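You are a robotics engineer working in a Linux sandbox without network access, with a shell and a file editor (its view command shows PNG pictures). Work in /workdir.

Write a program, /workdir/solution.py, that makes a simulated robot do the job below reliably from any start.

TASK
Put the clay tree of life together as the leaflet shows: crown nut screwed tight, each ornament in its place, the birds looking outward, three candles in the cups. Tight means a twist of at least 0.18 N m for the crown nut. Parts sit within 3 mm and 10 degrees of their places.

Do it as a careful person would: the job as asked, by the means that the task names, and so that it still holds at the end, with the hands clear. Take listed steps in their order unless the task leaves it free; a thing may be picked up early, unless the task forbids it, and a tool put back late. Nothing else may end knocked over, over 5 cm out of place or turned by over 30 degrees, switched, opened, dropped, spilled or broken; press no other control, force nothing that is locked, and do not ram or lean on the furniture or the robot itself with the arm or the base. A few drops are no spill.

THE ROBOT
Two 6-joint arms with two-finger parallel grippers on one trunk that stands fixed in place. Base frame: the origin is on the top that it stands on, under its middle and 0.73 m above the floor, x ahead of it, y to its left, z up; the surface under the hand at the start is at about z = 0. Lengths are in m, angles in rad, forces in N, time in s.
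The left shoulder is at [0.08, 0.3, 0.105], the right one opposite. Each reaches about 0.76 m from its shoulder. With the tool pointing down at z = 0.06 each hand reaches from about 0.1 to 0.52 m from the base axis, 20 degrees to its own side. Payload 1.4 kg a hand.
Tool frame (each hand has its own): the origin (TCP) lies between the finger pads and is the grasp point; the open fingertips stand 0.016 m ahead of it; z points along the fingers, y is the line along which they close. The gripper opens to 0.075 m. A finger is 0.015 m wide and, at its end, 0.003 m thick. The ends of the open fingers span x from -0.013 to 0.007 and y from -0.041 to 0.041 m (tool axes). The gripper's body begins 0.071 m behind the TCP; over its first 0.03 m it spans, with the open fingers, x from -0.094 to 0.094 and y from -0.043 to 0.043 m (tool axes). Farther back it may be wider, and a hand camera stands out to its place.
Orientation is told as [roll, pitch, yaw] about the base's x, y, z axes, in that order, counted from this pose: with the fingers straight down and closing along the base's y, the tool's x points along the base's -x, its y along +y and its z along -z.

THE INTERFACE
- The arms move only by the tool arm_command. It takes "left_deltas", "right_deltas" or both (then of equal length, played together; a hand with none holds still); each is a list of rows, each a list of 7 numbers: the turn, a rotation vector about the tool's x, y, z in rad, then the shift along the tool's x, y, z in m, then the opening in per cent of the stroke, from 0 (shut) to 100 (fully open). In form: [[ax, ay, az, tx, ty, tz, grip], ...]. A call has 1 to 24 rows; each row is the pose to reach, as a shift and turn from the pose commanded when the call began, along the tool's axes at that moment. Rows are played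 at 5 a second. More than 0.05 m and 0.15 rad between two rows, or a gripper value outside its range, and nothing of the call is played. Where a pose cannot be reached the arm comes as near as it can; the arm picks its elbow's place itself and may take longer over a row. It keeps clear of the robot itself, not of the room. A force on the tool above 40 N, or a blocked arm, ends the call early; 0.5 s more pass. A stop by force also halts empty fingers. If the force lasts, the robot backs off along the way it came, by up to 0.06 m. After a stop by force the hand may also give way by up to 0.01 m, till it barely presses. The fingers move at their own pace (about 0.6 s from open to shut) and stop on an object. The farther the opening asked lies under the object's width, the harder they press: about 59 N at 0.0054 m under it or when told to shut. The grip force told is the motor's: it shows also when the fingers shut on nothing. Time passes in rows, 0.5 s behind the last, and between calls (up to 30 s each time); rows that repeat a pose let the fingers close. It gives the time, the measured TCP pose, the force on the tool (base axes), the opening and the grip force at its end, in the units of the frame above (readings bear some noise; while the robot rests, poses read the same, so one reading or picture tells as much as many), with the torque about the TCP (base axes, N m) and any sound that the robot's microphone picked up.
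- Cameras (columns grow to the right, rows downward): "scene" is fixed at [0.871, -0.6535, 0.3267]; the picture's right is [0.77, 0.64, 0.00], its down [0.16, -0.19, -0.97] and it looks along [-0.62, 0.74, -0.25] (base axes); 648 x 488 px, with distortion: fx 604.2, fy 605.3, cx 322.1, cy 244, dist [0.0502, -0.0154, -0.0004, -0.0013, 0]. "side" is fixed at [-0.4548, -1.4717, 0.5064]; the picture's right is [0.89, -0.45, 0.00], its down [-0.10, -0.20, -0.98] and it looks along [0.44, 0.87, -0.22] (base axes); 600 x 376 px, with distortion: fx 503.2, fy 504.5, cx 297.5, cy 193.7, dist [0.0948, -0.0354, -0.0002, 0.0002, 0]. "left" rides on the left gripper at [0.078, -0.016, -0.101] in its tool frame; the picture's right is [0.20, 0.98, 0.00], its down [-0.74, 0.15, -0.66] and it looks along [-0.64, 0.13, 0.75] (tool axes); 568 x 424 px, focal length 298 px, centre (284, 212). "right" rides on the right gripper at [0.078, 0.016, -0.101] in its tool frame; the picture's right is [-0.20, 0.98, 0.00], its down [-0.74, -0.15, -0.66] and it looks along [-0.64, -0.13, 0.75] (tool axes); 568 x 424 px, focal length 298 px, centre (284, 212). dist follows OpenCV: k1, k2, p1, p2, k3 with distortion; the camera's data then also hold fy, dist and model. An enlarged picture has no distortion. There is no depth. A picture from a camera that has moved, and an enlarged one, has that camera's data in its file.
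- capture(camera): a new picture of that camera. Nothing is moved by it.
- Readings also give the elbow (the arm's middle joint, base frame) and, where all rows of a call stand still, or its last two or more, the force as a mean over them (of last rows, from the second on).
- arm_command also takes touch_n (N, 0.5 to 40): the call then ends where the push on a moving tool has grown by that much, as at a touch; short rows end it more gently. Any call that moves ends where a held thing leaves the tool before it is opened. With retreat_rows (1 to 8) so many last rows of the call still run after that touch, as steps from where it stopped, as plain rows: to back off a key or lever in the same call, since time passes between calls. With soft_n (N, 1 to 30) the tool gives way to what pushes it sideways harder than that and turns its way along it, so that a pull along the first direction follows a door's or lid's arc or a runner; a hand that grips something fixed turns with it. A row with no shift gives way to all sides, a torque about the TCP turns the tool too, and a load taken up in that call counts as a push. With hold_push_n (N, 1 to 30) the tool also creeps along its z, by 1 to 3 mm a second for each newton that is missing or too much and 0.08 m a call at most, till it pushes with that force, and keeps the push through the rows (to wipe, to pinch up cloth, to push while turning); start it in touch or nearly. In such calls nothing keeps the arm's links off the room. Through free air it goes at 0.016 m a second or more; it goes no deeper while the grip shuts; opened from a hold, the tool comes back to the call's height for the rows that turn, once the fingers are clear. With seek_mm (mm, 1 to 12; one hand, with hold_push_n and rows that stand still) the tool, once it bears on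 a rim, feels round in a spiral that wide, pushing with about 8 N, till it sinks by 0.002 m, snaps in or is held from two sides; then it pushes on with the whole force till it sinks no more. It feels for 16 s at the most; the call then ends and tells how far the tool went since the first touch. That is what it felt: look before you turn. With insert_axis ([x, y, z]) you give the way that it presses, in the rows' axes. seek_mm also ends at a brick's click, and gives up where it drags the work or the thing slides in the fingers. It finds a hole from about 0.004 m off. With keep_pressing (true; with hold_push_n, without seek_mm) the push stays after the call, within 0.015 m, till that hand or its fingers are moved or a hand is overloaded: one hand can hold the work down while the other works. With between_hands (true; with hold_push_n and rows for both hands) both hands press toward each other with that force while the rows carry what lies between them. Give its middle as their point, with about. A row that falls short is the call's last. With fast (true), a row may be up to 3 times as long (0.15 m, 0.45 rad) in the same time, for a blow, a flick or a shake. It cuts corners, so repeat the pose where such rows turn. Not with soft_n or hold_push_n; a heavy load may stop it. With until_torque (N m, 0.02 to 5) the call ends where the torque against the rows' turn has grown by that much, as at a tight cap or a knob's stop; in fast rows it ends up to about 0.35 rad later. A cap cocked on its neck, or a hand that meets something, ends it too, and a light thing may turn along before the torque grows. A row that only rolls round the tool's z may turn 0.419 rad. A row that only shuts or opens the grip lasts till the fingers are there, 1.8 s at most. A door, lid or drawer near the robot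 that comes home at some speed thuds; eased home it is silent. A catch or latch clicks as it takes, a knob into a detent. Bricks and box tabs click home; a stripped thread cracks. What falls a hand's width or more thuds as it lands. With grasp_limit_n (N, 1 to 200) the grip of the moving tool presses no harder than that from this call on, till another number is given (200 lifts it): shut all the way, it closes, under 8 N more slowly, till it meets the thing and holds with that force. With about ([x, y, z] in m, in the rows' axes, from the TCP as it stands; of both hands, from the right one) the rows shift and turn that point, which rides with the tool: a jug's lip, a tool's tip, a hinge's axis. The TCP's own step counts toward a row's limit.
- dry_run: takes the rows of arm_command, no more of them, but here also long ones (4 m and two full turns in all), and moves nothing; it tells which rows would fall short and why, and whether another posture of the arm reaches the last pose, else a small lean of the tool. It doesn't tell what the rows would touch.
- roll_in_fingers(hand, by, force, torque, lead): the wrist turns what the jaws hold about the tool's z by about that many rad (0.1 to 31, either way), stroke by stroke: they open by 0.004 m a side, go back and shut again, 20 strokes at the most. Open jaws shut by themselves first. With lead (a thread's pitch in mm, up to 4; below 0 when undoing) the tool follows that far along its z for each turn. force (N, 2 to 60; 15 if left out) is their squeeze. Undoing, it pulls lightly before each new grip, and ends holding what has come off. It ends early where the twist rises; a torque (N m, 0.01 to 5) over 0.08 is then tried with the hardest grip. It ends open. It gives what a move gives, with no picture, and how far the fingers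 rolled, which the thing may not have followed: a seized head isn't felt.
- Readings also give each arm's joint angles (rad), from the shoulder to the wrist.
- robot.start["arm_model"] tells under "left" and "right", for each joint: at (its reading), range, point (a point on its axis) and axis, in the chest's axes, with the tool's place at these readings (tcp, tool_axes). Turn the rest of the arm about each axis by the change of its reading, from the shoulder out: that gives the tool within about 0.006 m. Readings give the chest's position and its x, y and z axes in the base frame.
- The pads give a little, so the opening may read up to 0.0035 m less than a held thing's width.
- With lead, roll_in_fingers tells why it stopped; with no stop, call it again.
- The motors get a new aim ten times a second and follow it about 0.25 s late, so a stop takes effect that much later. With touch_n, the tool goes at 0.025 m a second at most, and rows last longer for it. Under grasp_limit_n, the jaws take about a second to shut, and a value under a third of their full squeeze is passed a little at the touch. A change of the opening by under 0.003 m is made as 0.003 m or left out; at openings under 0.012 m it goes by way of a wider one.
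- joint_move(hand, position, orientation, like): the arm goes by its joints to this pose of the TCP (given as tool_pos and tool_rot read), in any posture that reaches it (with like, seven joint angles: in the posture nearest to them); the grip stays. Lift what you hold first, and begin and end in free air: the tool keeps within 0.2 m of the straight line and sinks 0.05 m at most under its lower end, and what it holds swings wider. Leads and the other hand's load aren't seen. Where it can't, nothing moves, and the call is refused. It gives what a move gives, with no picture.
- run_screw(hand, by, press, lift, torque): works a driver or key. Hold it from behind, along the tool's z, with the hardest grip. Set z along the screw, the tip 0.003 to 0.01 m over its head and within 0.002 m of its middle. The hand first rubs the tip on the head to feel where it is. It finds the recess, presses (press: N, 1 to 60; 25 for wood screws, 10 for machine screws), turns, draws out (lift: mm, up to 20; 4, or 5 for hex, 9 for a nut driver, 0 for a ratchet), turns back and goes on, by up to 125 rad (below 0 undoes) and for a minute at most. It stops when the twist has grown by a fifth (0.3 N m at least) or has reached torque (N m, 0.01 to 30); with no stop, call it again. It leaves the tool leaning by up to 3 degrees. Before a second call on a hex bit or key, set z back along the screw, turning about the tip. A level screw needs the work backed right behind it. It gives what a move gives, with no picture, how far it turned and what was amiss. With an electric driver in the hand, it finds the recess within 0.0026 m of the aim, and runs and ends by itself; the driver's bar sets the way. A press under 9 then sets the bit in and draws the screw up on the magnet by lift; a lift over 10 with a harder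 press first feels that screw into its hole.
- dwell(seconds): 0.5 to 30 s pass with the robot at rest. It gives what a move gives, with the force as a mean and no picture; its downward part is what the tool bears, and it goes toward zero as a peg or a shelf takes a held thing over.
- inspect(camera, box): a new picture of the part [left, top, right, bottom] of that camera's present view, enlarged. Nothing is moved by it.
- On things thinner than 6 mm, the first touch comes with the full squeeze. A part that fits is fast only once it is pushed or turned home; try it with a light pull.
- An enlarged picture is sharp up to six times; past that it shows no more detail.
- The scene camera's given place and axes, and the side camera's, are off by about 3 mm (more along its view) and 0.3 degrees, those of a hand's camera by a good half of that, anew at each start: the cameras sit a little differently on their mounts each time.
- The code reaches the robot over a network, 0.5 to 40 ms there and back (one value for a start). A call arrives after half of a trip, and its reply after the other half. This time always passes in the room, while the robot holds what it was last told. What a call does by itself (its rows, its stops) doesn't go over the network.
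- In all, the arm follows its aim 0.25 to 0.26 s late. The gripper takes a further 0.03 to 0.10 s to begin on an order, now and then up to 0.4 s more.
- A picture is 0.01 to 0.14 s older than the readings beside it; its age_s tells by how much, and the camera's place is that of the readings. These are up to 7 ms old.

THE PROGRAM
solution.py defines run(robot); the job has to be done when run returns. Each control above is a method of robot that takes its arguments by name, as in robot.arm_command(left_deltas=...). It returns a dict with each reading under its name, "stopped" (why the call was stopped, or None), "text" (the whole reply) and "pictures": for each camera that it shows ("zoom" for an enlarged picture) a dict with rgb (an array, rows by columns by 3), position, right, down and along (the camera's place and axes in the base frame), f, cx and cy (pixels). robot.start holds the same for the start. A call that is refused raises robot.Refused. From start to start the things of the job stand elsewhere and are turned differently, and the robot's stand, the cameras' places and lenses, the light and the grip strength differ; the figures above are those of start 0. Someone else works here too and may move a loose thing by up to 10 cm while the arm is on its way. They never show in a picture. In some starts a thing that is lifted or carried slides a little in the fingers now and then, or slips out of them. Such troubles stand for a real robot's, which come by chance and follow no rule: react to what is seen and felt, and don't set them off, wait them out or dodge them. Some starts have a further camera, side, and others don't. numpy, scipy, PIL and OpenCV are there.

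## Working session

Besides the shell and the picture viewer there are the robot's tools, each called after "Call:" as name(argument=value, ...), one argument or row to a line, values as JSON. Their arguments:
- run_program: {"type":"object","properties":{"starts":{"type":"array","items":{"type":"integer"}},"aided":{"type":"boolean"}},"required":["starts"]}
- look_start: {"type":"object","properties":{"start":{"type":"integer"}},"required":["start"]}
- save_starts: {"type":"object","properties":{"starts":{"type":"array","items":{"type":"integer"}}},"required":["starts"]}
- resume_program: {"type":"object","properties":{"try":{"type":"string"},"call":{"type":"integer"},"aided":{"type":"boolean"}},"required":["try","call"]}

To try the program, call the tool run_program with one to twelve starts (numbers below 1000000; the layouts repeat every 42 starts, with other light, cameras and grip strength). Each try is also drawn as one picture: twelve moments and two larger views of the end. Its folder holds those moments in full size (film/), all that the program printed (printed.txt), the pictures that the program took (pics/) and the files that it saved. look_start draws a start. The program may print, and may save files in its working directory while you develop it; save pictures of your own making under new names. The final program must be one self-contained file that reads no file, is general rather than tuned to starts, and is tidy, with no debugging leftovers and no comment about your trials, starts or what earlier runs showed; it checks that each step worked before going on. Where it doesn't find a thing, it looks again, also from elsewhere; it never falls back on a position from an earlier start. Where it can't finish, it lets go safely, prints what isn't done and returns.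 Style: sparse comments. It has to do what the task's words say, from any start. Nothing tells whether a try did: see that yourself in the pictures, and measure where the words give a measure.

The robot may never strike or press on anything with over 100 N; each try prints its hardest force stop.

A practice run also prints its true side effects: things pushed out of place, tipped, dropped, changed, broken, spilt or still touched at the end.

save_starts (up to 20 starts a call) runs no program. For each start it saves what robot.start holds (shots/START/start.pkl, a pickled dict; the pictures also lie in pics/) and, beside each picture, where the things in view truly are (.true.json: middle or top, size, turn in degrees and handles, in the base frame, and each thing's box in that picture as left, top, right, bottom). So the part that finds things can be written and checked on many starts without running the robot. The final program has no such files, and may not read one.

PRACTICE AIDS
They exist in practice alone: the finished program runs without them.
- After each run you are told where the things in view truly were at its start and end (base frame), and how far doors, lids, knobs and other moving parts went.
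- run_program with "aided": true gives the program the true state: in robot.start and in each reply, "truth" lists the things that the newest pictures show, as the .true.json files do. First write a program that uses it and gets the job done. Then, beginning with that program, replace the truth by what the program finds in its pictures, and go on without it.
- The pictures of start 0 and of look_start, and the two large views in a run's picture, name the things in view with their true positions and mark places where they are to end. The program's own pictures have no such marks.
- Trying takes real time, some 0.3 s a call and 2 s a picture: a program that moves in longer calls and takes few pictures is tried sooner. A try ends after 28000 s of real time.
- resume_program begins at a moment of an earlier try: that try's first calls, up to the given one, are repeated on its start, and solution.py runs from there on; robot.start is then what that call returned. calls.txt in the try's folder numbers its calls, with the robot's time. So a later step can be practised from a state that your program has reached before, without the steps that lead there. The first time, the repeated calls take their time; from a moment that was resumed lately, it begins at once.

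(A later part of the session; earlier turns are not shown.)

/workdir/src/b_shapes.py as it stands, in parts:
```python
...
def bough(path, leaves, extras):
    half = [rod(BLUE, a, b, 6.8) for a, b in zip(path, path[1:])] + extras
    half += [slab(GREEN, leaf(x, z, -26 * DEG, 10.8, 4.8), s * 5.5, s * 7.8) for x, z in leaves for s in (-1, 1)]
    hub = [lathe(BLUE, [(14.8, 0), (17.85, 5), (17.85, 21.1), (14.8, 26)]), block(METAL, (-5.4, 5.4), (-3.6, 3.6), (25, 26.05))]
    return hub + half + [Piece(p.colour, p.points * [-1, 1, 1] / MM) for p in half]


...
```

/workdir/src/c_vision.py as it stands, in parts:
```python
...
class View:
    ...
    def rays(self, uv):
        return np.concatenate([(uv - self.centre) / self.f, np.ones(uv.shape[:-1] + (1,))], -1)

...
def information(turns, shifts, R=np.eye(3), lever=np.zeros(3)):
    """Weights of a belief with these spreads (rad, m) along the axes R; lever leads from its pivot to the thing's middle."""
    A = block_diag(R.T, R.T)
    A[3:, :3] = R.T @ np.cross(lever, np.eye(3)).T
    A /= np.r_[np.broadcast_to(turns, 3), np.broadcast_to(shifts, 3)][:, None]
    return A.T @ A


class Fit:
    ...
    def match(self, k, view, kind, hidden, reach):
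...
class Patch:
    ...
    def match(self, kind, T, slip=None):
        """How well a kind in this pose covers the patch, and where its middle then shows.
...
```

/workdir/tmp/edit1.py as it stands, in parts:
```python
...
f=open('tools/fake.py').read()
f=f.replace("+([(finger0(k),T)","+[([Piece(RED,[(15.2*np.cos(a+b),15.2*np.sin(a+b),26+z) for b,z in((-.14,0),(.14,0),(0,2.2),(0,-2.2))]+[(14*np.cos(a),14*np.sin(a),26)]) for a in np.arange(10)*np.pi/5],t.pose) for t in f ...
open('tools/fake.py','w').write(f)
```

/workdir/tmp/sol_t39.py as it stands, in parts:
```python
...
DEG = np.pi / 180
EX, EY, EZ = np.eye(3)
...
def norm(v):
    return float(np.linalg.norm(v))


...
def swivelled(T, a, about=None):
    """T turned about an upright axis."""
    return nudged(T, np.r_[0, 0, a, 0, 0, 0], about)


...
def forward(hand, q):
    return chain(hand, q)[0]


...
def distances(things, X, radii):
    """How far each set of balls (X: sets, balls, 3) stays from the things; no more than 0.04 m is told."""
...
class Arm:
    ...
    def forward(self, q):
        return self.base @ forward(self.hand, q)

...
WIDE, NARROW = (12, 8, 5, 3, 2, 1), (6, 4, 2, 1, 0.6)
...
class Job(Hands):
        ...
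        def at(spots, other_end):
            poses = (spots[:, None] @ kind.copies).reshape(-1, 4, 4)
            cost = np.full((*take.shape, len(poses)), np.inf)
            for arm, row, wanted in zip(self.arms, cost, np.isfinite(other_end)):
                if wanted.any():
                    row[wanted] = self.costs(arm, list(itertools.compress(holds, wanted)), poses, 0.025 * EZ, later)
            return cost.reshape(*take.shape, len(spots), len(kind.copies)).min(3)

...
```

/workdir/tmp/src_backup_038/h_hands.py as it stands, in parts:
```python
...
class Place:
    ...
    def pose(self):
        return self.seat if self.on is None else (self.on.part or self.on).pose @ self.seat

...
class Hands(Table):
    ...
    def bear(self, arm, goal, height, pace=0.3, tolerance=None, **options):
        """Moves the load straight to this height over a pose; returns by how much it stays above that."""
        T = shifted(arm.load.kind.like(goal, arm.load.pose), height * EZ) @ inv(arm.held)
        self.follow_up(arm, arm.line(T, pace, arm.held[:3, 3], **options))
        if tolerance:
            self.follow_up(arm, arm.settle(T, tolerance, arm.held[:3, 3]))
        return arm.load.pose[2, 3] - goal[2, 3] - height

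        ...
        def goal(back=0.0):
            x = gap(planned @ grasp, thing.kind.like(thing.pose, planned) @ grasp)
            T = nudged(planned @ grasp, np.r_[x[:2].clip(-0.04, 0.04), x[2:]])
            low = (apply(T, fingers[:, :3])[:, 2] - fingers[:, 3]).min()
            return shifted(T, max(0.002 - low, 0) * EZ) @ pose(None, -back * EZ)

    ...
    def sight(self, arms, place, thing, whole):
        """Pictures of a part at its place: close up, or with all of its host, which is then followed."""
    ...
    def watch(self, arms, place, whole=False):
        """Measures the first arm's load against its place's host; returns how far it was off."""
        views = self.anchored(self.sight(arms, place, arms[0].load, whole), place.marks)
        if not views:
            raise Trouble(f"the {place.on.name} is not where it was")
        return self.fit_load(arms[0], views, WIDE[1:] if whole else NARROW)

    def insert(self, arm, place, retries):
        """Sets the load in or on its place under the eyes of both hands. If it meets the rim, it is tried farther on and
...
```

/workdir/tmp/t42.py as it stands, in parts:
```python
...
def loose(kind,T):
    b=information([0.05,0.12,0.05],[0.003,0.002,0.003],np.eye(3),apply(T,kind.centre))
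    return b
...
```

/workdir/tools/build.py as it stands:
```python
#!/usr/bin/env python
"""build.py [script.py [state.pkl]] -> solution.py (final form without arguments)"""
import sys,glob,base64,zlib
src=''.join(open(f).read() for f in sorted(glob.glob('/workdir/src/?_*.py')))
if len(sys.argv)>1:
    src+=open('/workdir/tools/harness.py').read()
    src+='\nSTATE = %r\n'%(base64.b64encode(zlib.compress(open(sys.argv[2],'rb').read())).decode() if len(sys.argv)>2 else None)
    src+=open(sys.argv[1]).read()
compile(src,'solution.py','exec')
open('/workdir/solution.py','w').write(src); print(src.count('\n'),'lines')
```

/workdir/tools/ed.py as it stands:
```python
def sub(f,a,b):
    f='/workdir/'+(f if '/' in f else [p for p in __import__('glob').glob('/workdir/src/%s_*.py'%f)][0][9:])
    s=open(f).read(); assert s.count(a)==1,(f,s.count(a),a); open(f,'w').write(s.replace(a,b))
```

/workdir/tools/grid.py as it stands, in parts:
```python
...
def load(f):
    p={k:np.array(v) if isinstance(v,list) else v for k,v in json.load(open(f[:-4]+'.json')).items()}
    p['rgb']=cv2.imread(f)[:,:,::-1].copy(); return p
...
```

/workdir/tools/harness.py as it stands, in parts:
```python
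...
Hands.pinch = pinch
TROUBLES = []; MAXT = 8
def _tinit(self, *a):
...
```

View /workdir/tmp/m1.png

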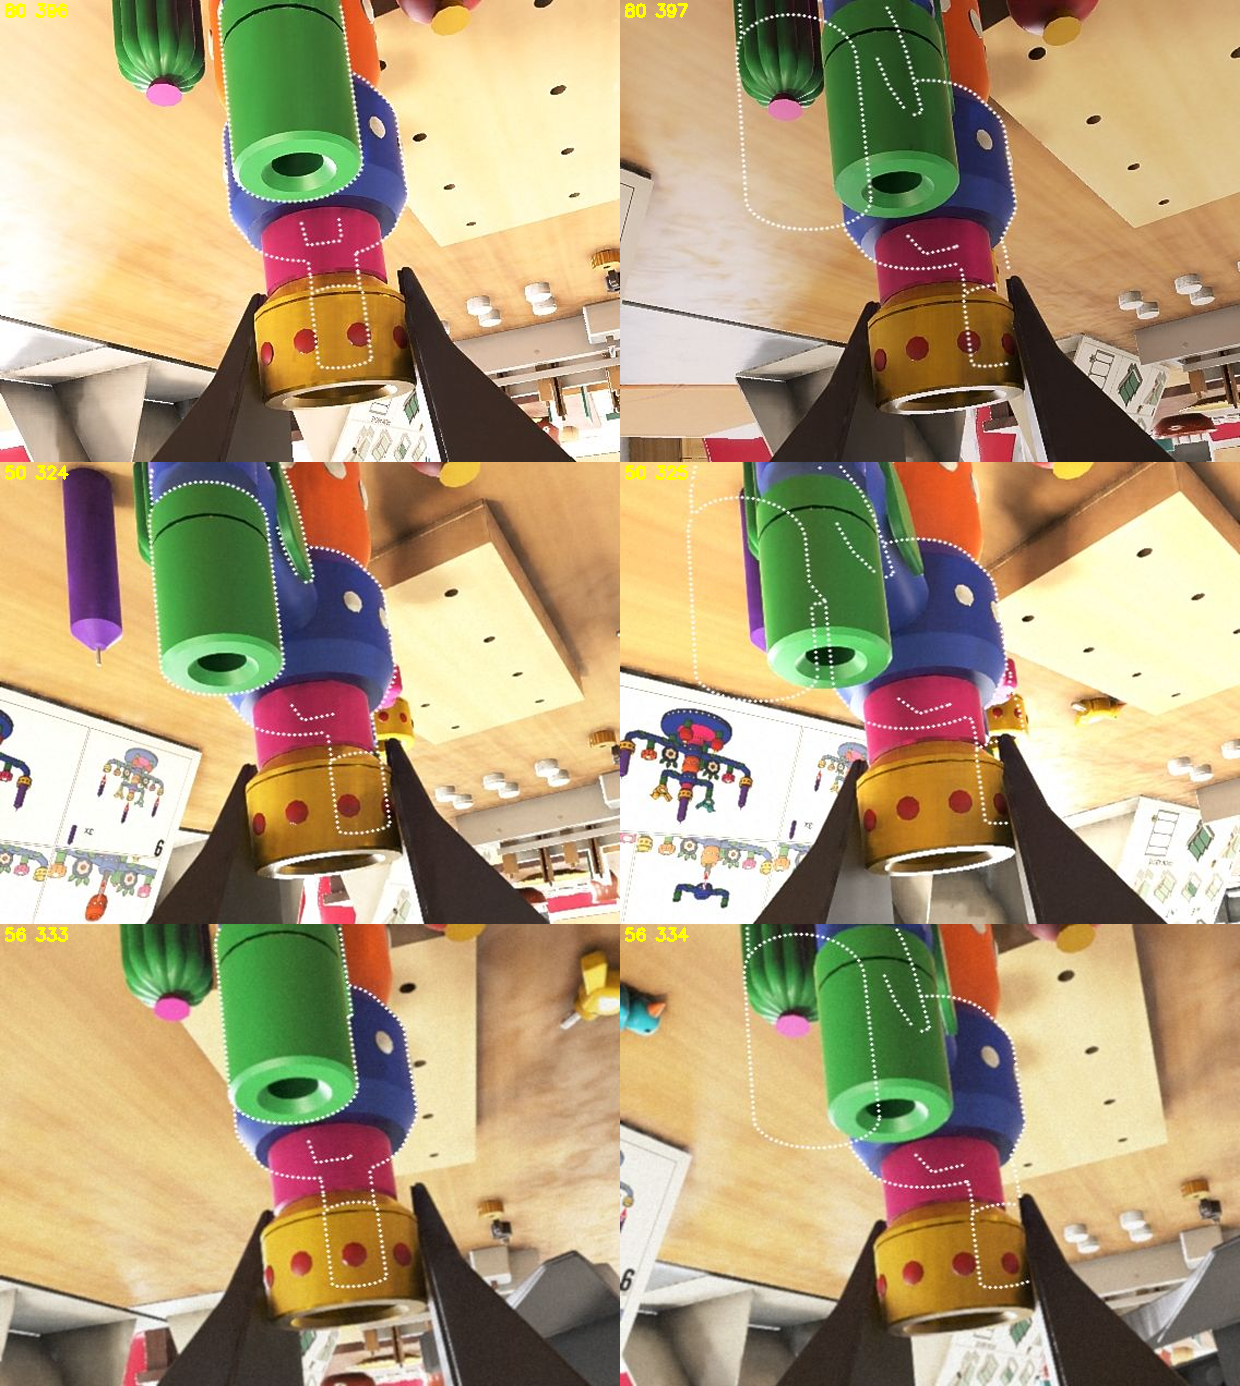

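```bash
cd /workdir && cat > tmp/e2.py <<'EOF'
import sys
sys.path.insert(0,'tools')
from ed import sub
sub('h', '''        fit = self.fit(views, bough, information([0.005, 0.005, 0.1], [0.003, 0.003, 0.001]), WIDE)
        if fit.score < 0.3:
''', '''        belief = information([0.005, 0.005, 0.1], [0.003, 0.003, 0.001])
        fit = self.fit(views, bough, belief, WIDE)
        if fit.score < 0.5:
            turned = [self.fit(views, bough, belief, WIDE, swivelled(bough.pose, a * DEG)) for a in (-6, -12, -20, 8)]
            fit = max([fit] + turned, key=lambda f: f.score)
        if fit.score < 0.3:
''')
sub('h', '''        """Goes down by stages, so that a part that meets a rim presses but lightly; tells whether it got home."""
        for sunk in (0.005, 0.017, 0.1):
            height = max(place.depth - sunk, -0.001)
            allowed = 0.003 if height >= 0 else 0.006
            short = self.bear(arms[0], place.pose @ way, height, 0.25 if sunk < 0.1 else 0.4, free=False)
            if sunk == 0.005 or short > allowed:
                self.watch(arms, place)
                if arms[0].load.pose[2, 3] - place.pose[2, 3] - height > allowed:
                    return False
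''', '''        """Goes down by stages, so that a part that meets a rim presses but lightly; tells whether it got home."""
        def astray():
            off = arms[0].load.pose[:3, 3] - place.pose[:3, 3] - height * EZ
            return off[2] > (0.003 if height >= 0 else 0.006) or norm(off[:2]) > 0.0034 + norm(way[:2, 3] - place.way[:2, 3]) / 2

        for sunk in (0.005, 0.017, 0.1):
            height = max(place.depth - sunk, -0.001)
            self.bear(arms[0], place.pose @ way, height, 0.25 if sunk < 0.1 else 0.4, free=False)
            if sunk == 0.005 or astray():
                self.watch(arms, place)
                if astray():
                    return False
''')
sub('h', '''        """Moves the load straight to this height over a pose; returns by how much it stays above that."""
''', '''        """Moves the load straight to this height over a pose."""
''')
sub('h', '''        return arm.load.pose[2, 3] - goal[2, 3] - height
''', '')
sub('h', '''                cost = 3 * np.linalg.norm((eye.forward(Q) @ eye.lens)[:, :3, 3] - point, axis=1) - 2 * rays[:, 2]
''', '''                sight = (eye.forward(Q) @ eye.lens)[:, :3, 3] - point
                clear = distances(self.loose(without), point + np.linspace(0.05, 0.8, 24)[:, None] * sight[:, None], 0.0)
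                cost = 3 * np.linalg.norm(sight, axis=1) - 2 * rays[:, 2] + 60 * np.maximum(0.02 - clear, 0)
''')
sub('i', '''    def loose(self):
        return [t for t in self.things if t.host is None and t is not self.foot]

''', '')
sub('g', '''    def obstacles(self, *without):
''', '''    def loose(self, *without):
        return [t for t in self.things if t.host is None and t is not self.foot and t not in without]

    def obstacles(self, *without):
''')
sub('i', "distances([t for t in self.loose() if t is not thing], at[free, None], 0.05)", "distances(self.loose(thing), at[free, None], 0.05)")
sub('i', "others = [t for t in self.loose() if t not in parts]", "others = self.loose(*parts)")
EOF
python tmp/e2.py; grep -n "self.bear" src/*.py; sed -i 's/norm(way\[:2, 3\] - place.way\[:2, 3\]) \/ 2/norm(way[:2, 3]) \/ 2/' src/h_hands.py; grep -n "0.0034" src/h_hands.py
sed -i 's/MAXT = 8/MAXT = 60/' tools/harness.py
for x in 80:895,905 94:420,432 94:815,828 ; do s=${x%%:*}; echo == $s; sed -n "${x##*:}p" runs/039_start$s/log.txt | cut -c1-260; done
```

```text
src/h_hands.py:145:        self.bear(arm, thing.pose, away[2], 0.5)
src/h_hands.py:147:            self.bear(arm, shifted(thing.pose, away), -away[2])
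src/h_hands.py:195:            self.bear(arm, goal, 0.007, tolerance=0.002)
src/h_hands.py:281:                self.bear(arm, place.pose @ aside, place.depth + 0.0035)
src/h_hands.py:284:            self.bear(arm, place.pose @ aside, place.depth + 0.002, tolerance=0.0008)
src/h_hands.py:287:            self.bear(arm, thing.pose, place.pose[2, 3] + place.depth + 0.005 - thing.pose[2, 3])
src/h_hands.py:303:            self.bear(arms[0], place.pose @ way, height, 0.25 if sunk < 0.1 else 0.4, free=False)
src/i_job.py:264:            self.bear(arm, arm.load.pose, self.rise_for(arm.load))
299:            return off[2] > (0.003 if height >= 0 else 0.006) or norm(off[:2]) > 0.0034 + norm(way[:2, 3]) / 2
== 80
       follow_crown short bough 1 0.68 deg [  0.1  -0.  -11.6] mm [1.2 1.4 0.1] d410 c928
       anchored short bough 1 0.58 deg [ 0.  -0.  -0.1] mm [-0.  -0.   0.1]  c928
    dots 0.112 12.9 tree -141.7 [319.  -39.3]
FILL teal bird [call 931 t 1441 real 2224]
  carry teal bird [ 89.2 162.4   7.2] tilt 90 left cost 8.02 w 26.000000000000004 in part 90 on table 0 -> free spot [207.4  42.9   7.2] [call 931 t 1441 real 2233]
   !! REACH 933 left hand out of reach, approached as far as the arm can: row 9 (row 9: the arm would meet the robot's body; short by 0.003 m and 0.017 rad)
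ABORT the arm was stopped
  !! TROUBLE Trouble the arm was stopped ['take', '__enter__', 'hand_at', 'visit', 'travel', 'follow_up'] [call 933 t 1455 real 2243]
== 94
    bear 19.8 off [-0.8 -0.7 -0.2] tilt 0.2 F [0.0, -0.1, -0.6] w 32.8
    bear -1.0 off [-0.9 -0.6  2.7] tilt 0.5 F [1.0, -0.2, 1.0] w 32.8
       follow_host foot 2 0.81 deg [0.  0.  0.1] mm [-0.4 -0.2 -0.3]  c451
       anchored foot 1 0.78 deg [0. 0. 0.] mm [ 0.7 -0.3 -0.4]  c451
       anchored foot 1 0.72 deg [-0.  0.  0.] mm [-1.3 -0.4  0.1]  c451
       sits short bough 2 0.7 deg [-0.  -0.2  0. ] mm [-0.7  0.   1.1] d208 c451
FILL crown nut [call 451 t 636 real 864]
  carry crown nut [ 124.7 -156.4   17. ] tilt 0 right cost 1.07 w 30.0 in part 30 on table 30 -> crown nut [347.  -15.1 144. ] [call 451 t 636 real 864]
   !! REACH 453 right hand out of reach, approached as far as the arm can: row 17 (row 17: the arm would meet the robot's body; short by 0.005 m and 0.052 rad)
  !! TROUBLE Trouble the arm was stopped ['take', '__enter__', 'hand_at', 'visit', 'travel', 'follow_up'] [call 453 t 645 real 872]
RECOVER crown nut [call 453 t 645 real 872]
    find_foot [call 457 t 652 real 876]
      disc 0.66 [344. -16.   0.]
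== 94
    search [call 788 t 1178 real 2061]
      376 rec1 yellow bird 0.86 [ 232.6 -206.1    7.4] tilt 90 low 0.1
      377 rec2 yellow bird 0.86 [ 231.2 -204.1   10. ] tilt 90 low 2.7
   searched: missing [] unsure [] [call 794 t 1186 real 2071]
FILL yellow bird [call 794 t 1186 real 2071]
  carry yellow bird [ 231.2 -204.1    7.2] tilt 90 right cost 3.85 w 8.6 in part 69 on table 30 -> yellow bird [343.3 -66.9 138.7] [call 794 t 1186 real 2071]
       locate yellow bird 1 0.62 deg [-0.4 -0.4 -0.1] mm [ 0.7 -0.8  1.4] d378 c797
       locate yellow bird 2 0.61 deg [ 0.1  0.3 -0.4] mm [-0.4 -0.9  0. ] d379 c799
   !! REACH 801 right hand out of reach, approached as far as the arm can: row 3 (row 3: the arm would meet the robot's body; short by 0.006 m and 0.0 rad)
       locate yellow bird 2 0.59 deg [0.1 0.  0. ] mm [ 0.1  0.1 -0.3] d380 c802
  !! TROUBLE Trouble the arm was stopped ['carry', 'take', '__enter__', 'hand_at', 'follow_up'] [call 802 t 1200 real 2084]
RECOVER yellow bird [call 804 t 1202 real 2086]
    find_foot [call 808 t 1208 real 2091]
      disc 0.59 [352. -16.   0.]
```

```bash
cd /workdir && grep -h "REACH" runs/03[0-9]_*/log.txt | sed 's/.*hand out of reach, approached as far as the arm can: //' | cut -c1-170 | sort | uniq -c | sort -rn | head -40; grep -c REACH runs/03[0-9]_*/log.txt | grep -v ":0"; cat src/f_plan.py
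```

```text
      3 row 1 (row 1: the arm can't take that pose from this posture; short by 0.0 m and 0.052 rad)
      1 row 9 (row 9: the arm would meet the robot's body; short by 0.003 m and 0.017 rad)
      1 row 3 (row 3: the arm would meet the robot's body; short by 0.006 m and 0.0 rad)
      1 row 2 (row 2: the arm would meet the robot's body; short by 0.012 m and 0.017 rad)
      1 row 2 (row 2: the arm would meet the robot's body; short by 0.012 m and 0.0 rad)
      1 row 2 (row 2: the arm would meet the robot's body; short by 0.009 m and 0.0 rad)
      1 row 2 (row 2: the arm would meet the robot's body; short by 0.005 m and 0.0 rad)
      1 row 2 (row 2: the arm would meet the robot's body; short by 0.004 m and 0.0 rad)
      1 row 2 (row 2: the arm would meet the other arm; short by 0.009 m and 0.0 rad)
      1 row 17 (row 17: the arm would meet the robot's body; short by 0.005 m and 0.052 rad)
      1 row 13 (row 13: the arm would meet the robot's body; short by 0.007 m and 0.087 rad)
runs/036_start158/log.txt:4
runs/036_start62/log.txt:3
runs/037_start70/log.txt:1
runs/039_start56/log.txt:1
runs/039_start80/log.txt:1
runs/039_start94/log.txt:3


# ---------------------------------------------------------------- planning

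BACK = 0.045
SLACK = 0.015
JOINT_EFFORT = np.array([1.5, 1.5, 1.2, 0.7, 0.7, 0.5])


class Limb:
    """An arm in some postures, as an obstacle."""
    colour = None

    def __init__(self, arm, postures, margin):
        X, radii = arm.balls(np.array(postures), arm.opening)
        keep = (radii > 0.008) | (np.arange(len(radii)) % 3 == 0)
        self.middles, self.radii = X[:, keep].reshape(-1, 3), np.tile(radii[keep] + margin, len(X))
        self.points = np.vstack([self.middles - 0.09, self.middles + 0.09])

    def field(self, X):
        return np.concatenate([(cdist(x, self.middles) - self.radii).min(1) for x in np.array_split(X, len(X) // 4000 + 1)])


def beyond(hull, X):
    """How far points lie outside a convex outline on the table."""
    return (X[..., :2] @ hull.equations[:, :2].T + hull.equations[:, 2]).max(-1)


class Unseen:
    """The room that unknown things might fill: under a floor, and beyond the fence round the kit or else far ahead."""
    name, colour, points = "unseen", None, np.array([[-2, -2, 0], [2, 2, 0.3]])

    def __init__(self):
        self.floor, self.fence = -1.0, None

    def field(self, X):
        z = X[:, 2]
        far = 0.87 * (0.43 - X[:, 0]) + 0.5 * z if self.fence is None else 0.8 * z + 0.6 * (0.06 - beyond(self.fence, X))
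        return np.minimum(np.maximum(far, z - 0.29), z - self.floor)


def clearance(arm, Q, opening, things, load=None):
    """How far links, hand and load (a kind, its pose in the tool's frame) keep from things, table and upper arm."""
    X, radii = arm.balls(Q, opening)
    body = slice(len(LINK_RADII) - 2, len(LINK_RADII) + 19)
    own = (np.linalg.norm(X[:, body, None] - X[:, None, :3], axis=-1) - radii[body, None] - radii[:3]).min((1, 2))
    least = np.min([distances(things, X, radii), 2.5 * (X[..., 2] - radii).min(1) + 0.001, own], 0)
    if load is not None:
        X = apply(arm.forward(Q) @ load[1], load[0].balls)
        least = np.min([least, distances(things, X, 0.002), X[..., 2].min(1)], 0)
    return least


def mount_room(tools):
    """About how far a gripper and its camera stay out of the room that the robot keeps free round the arms' mounts."""
    X = apply(tools, [[-0.036, 0, -0.046], [0.068, 0, -0.076]])
    X = np.abs(X - np.where(X[..., 1:2] > 0, BASE["left"], BASE["right"]))
    column = np.linalg.norm(np.maximum(X - 0.097 * EZ, 0), axis=-1) - [0.136, 0.082]
    plate = np.linalg.norm(np.maximum(X[..., 0, :] - [0.025, 0.147, 0.08], 0), axis=-1) - 0.032
    return np.minimum(column.min(-1), plate)


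def stations(arm, holds, poses, away, things):
    """For each hold and each pose of a part, the cost of taking it there and shifting it away, or the reverse."""
    grasps, widths, _ = map(np.array, zip(*holds))
    tools = poses[None] @ grasps[:, None]
    stops = [tools, tools @ pose(None, -BACK * EZ), shifted(tools, away)]
    Q, room = arm.solve(np.array(stops))
    room = room.min(0)
    ok = (room > 0.01) & (np.abs(Q - Q[0]).max((0, -1)) < 1.0)
    clear = np.zeros(ok.shape)
    for width in np.unique(widths):
        pick = np.nonzero(ok & (widths == width)[:, None])
        least = np.full(len(pick[0]), 0.04)
        for stop, share, opening in ((0, 1, SLACK), (1, 0.45, SLACK), (1, 1, SLACK), (2, 0.4, 0), (2, 1, 0)):
            live = least > 0.0005
            if live.any():
                q = (1 - share) * Q[0][pick][live] + share * Q[stop][pick][live]
                least[live] = np.minimum(least[live], clearance(arm, q, width + opening, things))
        clear[pick] = least
    reach = np.linalg.norm(tools[..., :2, 3] - arm.base[:2, 3], axis=-1)
    cost = 0.04 / np.maximum(room, 0.01) + 0.005 / np.maximum(clear, 5e-4) + 0.15 * np.abs(Q[0, ..., 4]) + 0.04 * Q[0, ..., 5] ** 2
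    ok, sight = clear > 0.0005, np.linspace(0.35, 1, 6)[:, None] * arm.lens[:3, 3]
    sight = np.vstack([sight, sight - sight[:, 2:] * BACK / sight[-1, 2] * EZ])
    cost[ok] += 150 * np.maximum(0.012 - mount_room(forward(arm.hand, Q[0][ok] - arm.flaws[:6])), 0)
    cost[ok] += sum(2 * np.exp(-10 * ((Q[0][ok] - q) ** 2).sum(-1)) for q in arm.mishaps)
    cost[ok] += 150 * np.maximum(0.012 - distances(things, apply(tools[ok], sight), 0.0), 0)
    return np.where(ok, cost + 3 * np.maximum(reach - 0.42, 0), np.inf)


def find_path(arm, goal, opening, things, doubts, load, rng):
    """Postures that lead to the goal at a safe distance from things and from doubtful room, or None.
    Only near an end that lies closer to either may the way do so too."""
    ends = np.array([arm.q, goal])
    tools, slope = arm.forward(ends), 0.5
    tight = [clearance(arm, ends, opening, group, load) for group in (things, doubts)]
    room = min(arm.solve(tools)[1].min() - 0.01, 0.02)

    def free(Q):
        away, ok = cdist(arm.forward(Q)[:, :3, 3], tools[:, :3, 3]), arm.solve(arm.forward(Q))[1] > room
        for group, least, gain in zip((things, doubts), tight, (0.18, slope)):
            need = np.minimum(0.6 * least, least) - 0.001 + np.where(least < 0, gain, 0.18) * away
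            ok &= clearance(arm, Q, opening, group, load) > np.minimum(need.min(1), 0.022)
        return ok

    def passable(a, b):
        Q = np.linspace(a, b, int(norm((b - a) * JOINT_EFFORT) / 0.045) + 3)[1:-1]
        return free(Q[::4]).all() and free(Q).all()

    if passable(*ends):
        return ends[1:]
    above = arm.solve(np.array([shifted(T, h * EZ) for T in tools for h in (0.04, 0.09, 0.15)]))[0]
    for count, spread, slope in ((60, 0.15, 0.5), (150, 0.3, 0.4), (400, 0.6, 0.18)):
        along = np.clip(rng.uniform(-0.4, 1.4, (count, 1)), 0, 1)
        nodes = ends[0] + along * (ends[1] - ends[0]) + rng.normal(size=(count, 6)) * rng.uniform(0, spread, (count, 1))
        nodes[:, 1] -= rng.uniform(0, 2 * spread + 0.2, count)
        nodes = np.clip(np.vstack([nodes, above, arm.trail]), JOINT_LOW + 0.12, JOINT_HIGH - 0.12)
        nodes = np.vstack([ends, nodes[free(nodes) & (arm.solve(arm.forward(nodes))[1] > 0.03)]])
        lengths = cdist(nodes * JOINT_EFFORT, nodes * JOINT_EFFORT) + 0.1
        tried = np.zeros(lengths.shape, bool)
        for _ in range(2 * count):
            far, before = dijkstra(lengths, indices=1, return_predecessors=True)
            if far[0] > 1e3:
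                break
            way = [0]
            while way[-1] != 1:
                way.append(before[way[-1]])
            for a, b in zip(way, way[1:]):
                if not tried[a, b] and not passable(nodes[a], nodes[b]):
                    lengths[a, b] = lengths[b, a] = 1e6
                    break
                tried[a, b] = True
            else:
                return nodes[way[1:]]
    return None
```

```bash
cd /workdir && python - <<'EOF'
import glob,re,collections
by=collections.defaultdict(list)
for d in sorted(glob.glob('runs/0*_start*')):
    m=re.match(r'runs/(\d+)_start(\d+)$',d)
    if m: by[int(m[2])%42].append((int(m[1]),int(m[2])))
for k in range(42): print(k,by[k][-4:])
EOF
python tools/build.py tmp/empty.py && cat tools/batch.sh && tools/batch.sh s40 "3 17" && tail -n 4 tmp/b_s40/*.txt
```

```text
0 [(6, 0), (7, 0), (39, 42)]
1 [(4, 1)]
2 [(29, 44), (37, 86)]
3 [(30, 45)]
4 [(5, 4), (31, 88)]
5 [(36, 47)]
6 [(36, 48)]
7 [(5, 7), (39, 91)]
8 [(8, 8), (11, 8), (39, 50)]
9 [(5, 9), (22, 9), (31, 93)]
10 [(5, 10), (31, 52), (39, 94)]
11 [(36, 53)]
12 [(8, 12), (9, 12), (10, 12)]
13 [(29, 55), (30, 97)]
14 [(5, 14), (39, 56)]
15 [(30, 57)]
16 [(30, 58), (31, 100), (35, 100)]
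17 [(36, 59)]
18 [(5, 18), (31, 60)]
19 [(36, 61)]
20 [(36, 62)]
21 [(23, 21), (30, 63), (39, 105)]
22 [(37, 64)]
23 [(37, 65), (38, 65), (39, 107)]
24 [(22, 24), (23, 24), (28, 66), (37, 108)]
25 [(30, 67), (39, 109)]
26 [(5, 26), (31, 68)]
27 [(37, 69)]
28 [(37, 70)]
29 [(30, 71)]
30 [(36, 72)]
31 [(5, 31), (31, 73)]
32 [(32, 116), (33, 116), (34, 116), (36, 158)]
33 [(5, 33), (23, 33), (27, 75)]
34 [(28, 76), (29, 76)]
35 [(21, 35), (24, 35), (25, 35), (26, 35)]
36 [(37, 78)]
37 [(5, 37), (37, 79)]
38 [(5, 38), (22, 38), (39, 80)]
39 [(37, 81)]
40 [(31, 82)]
41 [(36, 83)]
2641 lines
#!/bin/bash
# batch.sh tag "starts" [seed slip shove]
cd /workdir; tag=$1; cp solution.py tmp/sol_$tag.py; sed -i 's/DRAW = True/DRAW = False/' tmp/sol_$tag.py; mkdir -p tmp/b_$tag
for s in $2; do SRC=/workdir/tmp/sol_$tag.py timeout 900 nice python tools/offline.py $s $3 $4 $5 > tmp/b_$tag/$s.txt 2>&1; cp tmp/off$s/log.txt tmp/b_$tag/$s.log; done
touch tmp/b_$tag/done
==> tmp/b_s40/17.txt <==
EVENTS [('grip', 'foot', np.float64(-0.1)), ('table', 'foot', np.float64(-0.0029)), ('grip', 'pomegranate', np.float64(-0.0)), ('seated', 'pomegranate', [-0.0, -0.1, -0.8]), ('grip', 'pomegranate', np.float64(-0.2)), ('seated', 'pomegranate', [-0.1, 0.0, -0.9]), ('grip', 'cactus', np.float64(-0.2)), ('seated', 'cactus', [0.1, 0.1, -0.8]), ('grip', 'cactus', np.float64(0.1)), ('seated', 'cactus', [-0.1, 0.5, -0.7]), ('grip', 'long bough', np.float64(-0.2)), ('seated', 'long bough', [0.8, -0.4, -1.3]), ('grip', 'pink flower', np.float64(0.1)), ('seated', 'pink flower', [-0.0, -0.1, -1.5]), ('grip', 'orange flower', np.float64(0.3)), ('seated', 'orange flower', [-0.2, 0.0, -1.3]), ('grip', 'bead', np.float64(-0.5)), ('seated', 'bead', [0.0, 0.4, -0.9]), ('grip', 'short bough', np.float64(-0.4)), ('seated',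 'short bough', [0.0, 0.0, -1.2]), ('grip', 'crown nut', np.float64(0.1)), ('seated', 'crown nut', [-0.0, -0.3, -1.0]), ('grip', 'yellow bird', np.float64(-0.3)), ('table', 'yellow bird', np.float64(-0.0027)), ('grip', 'yellow bird', np.float64(-0.5)), ('table', 'yellow bird', np.float64(-0.0028)), ('grip', 'yellow bird', np.float64(-0.5)), ('table', 'yellow bird', np.float64(-0.0032)), ('grip', 'teal bird', np.float64(-0.4)), ('table', 'teal bird', np.float64(-0.0029)), ('grip', 'teal bird', np.float64(-0.3)), ('seated', 'teal bird', [-0.2, -0.0, -1.0]), ('grip', 'yellow bird', np.float64(-0.4)), ('seated', 'yellow bird', [-0.0, -0.1, -1.5]), ('grip', 'candle', np.float64(-0.2)), ('seated', 'candle', [-0.2, 0.6, -0.9]), ('grip', 'candle', np.float64(-0.3)), ('seated', 'candle', [-0.2, 0.1, -1.1]), ('grip', 'candle', np.float64(0.0)), ('seated', 'candle', [0.4, -0.6, -1.0])]
HITS 0 []
start 17 sim 1097 calls 492 pics 398 real 128
RESULT 17 OK [] True

==> tmp/b_s40/3.txt <==
EVENTS [('grip', 'pomegranate', np.float64(0.5)), ('seated', 'pomegranate', [-0.1, 0.2, -0.9]), ('grip', 'pomegranate', np.float64(0.2)), ('seated', 'pomegranate', [0.2, 0.1, -0.6]), ('grip', 'cactus', np.float64(0.4)), ('seated', 'cactus', [-0.2, 0.3, -0.4]), ('grip', 'cactus', np.float64(-0.1)), ('seated', 'cactus', [0.7, 0.8, -1.2]), ('grip', 'long bough', np.float64(0.2)), ('seated', 'long bough', [0.1, 0.1, -1.0]), ('grip', 'pink flower', np.float64(-0.1)), ('seated', 'pink flower', [-0.4, 0.0, -1.3]), ('grip', 'orange flower', np.float64(-0.3)), ('seated', 'orange flower', [-0.7, -0.2, -1.1]), ('grip', 'bead', np.float64(0.6)), ('seated', 'bead', [-0.7, -0.3, -1.5]), ('grip', 'short bough', np.float64(-0.1)), ('seated', 'short bough', [-0.4, 0.1, -0.9]), ('grip', 'crown nut', np.float64(-0.2)),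 ('seated', 'crown nut', [-0.0, 0.4, -1.4]), ('grip', 'teal bird', np.float64(-0.2)), ('table', 'teal bird', np.float64(-0.003)), ('grip', 'teal bird', np.float64(-0.5)), ('seated', 'teal bird', [-0.1, 0.2, -1.3]), ('grip', 'yellow bird', np.float64(-0.5)), ('table', 'yellow bird', np.float64(-0.0032)), ('grip', 'yellow bird', np.float64(0.5)), ('seated', 'yellow bird', [0.1, -0.1, -0.9]), ('grip', 'candle', np.float64(-0.1)), ('seated', 'candle', [-0.5, 0.3, -1.3]), ('grip', 'candle', np.float64(-0.2)), ('seated', 'candle', [0.1, -0.2, -1.1]), ('grip', 'candle', np.float64(-0.0)), ('seated', 'candle', [-0.0, 0.2, -0.9])]
HITS 0 []
start 3 sim 893 calls 415 pics 344 real 110
RESULT 3 OK [] True
```

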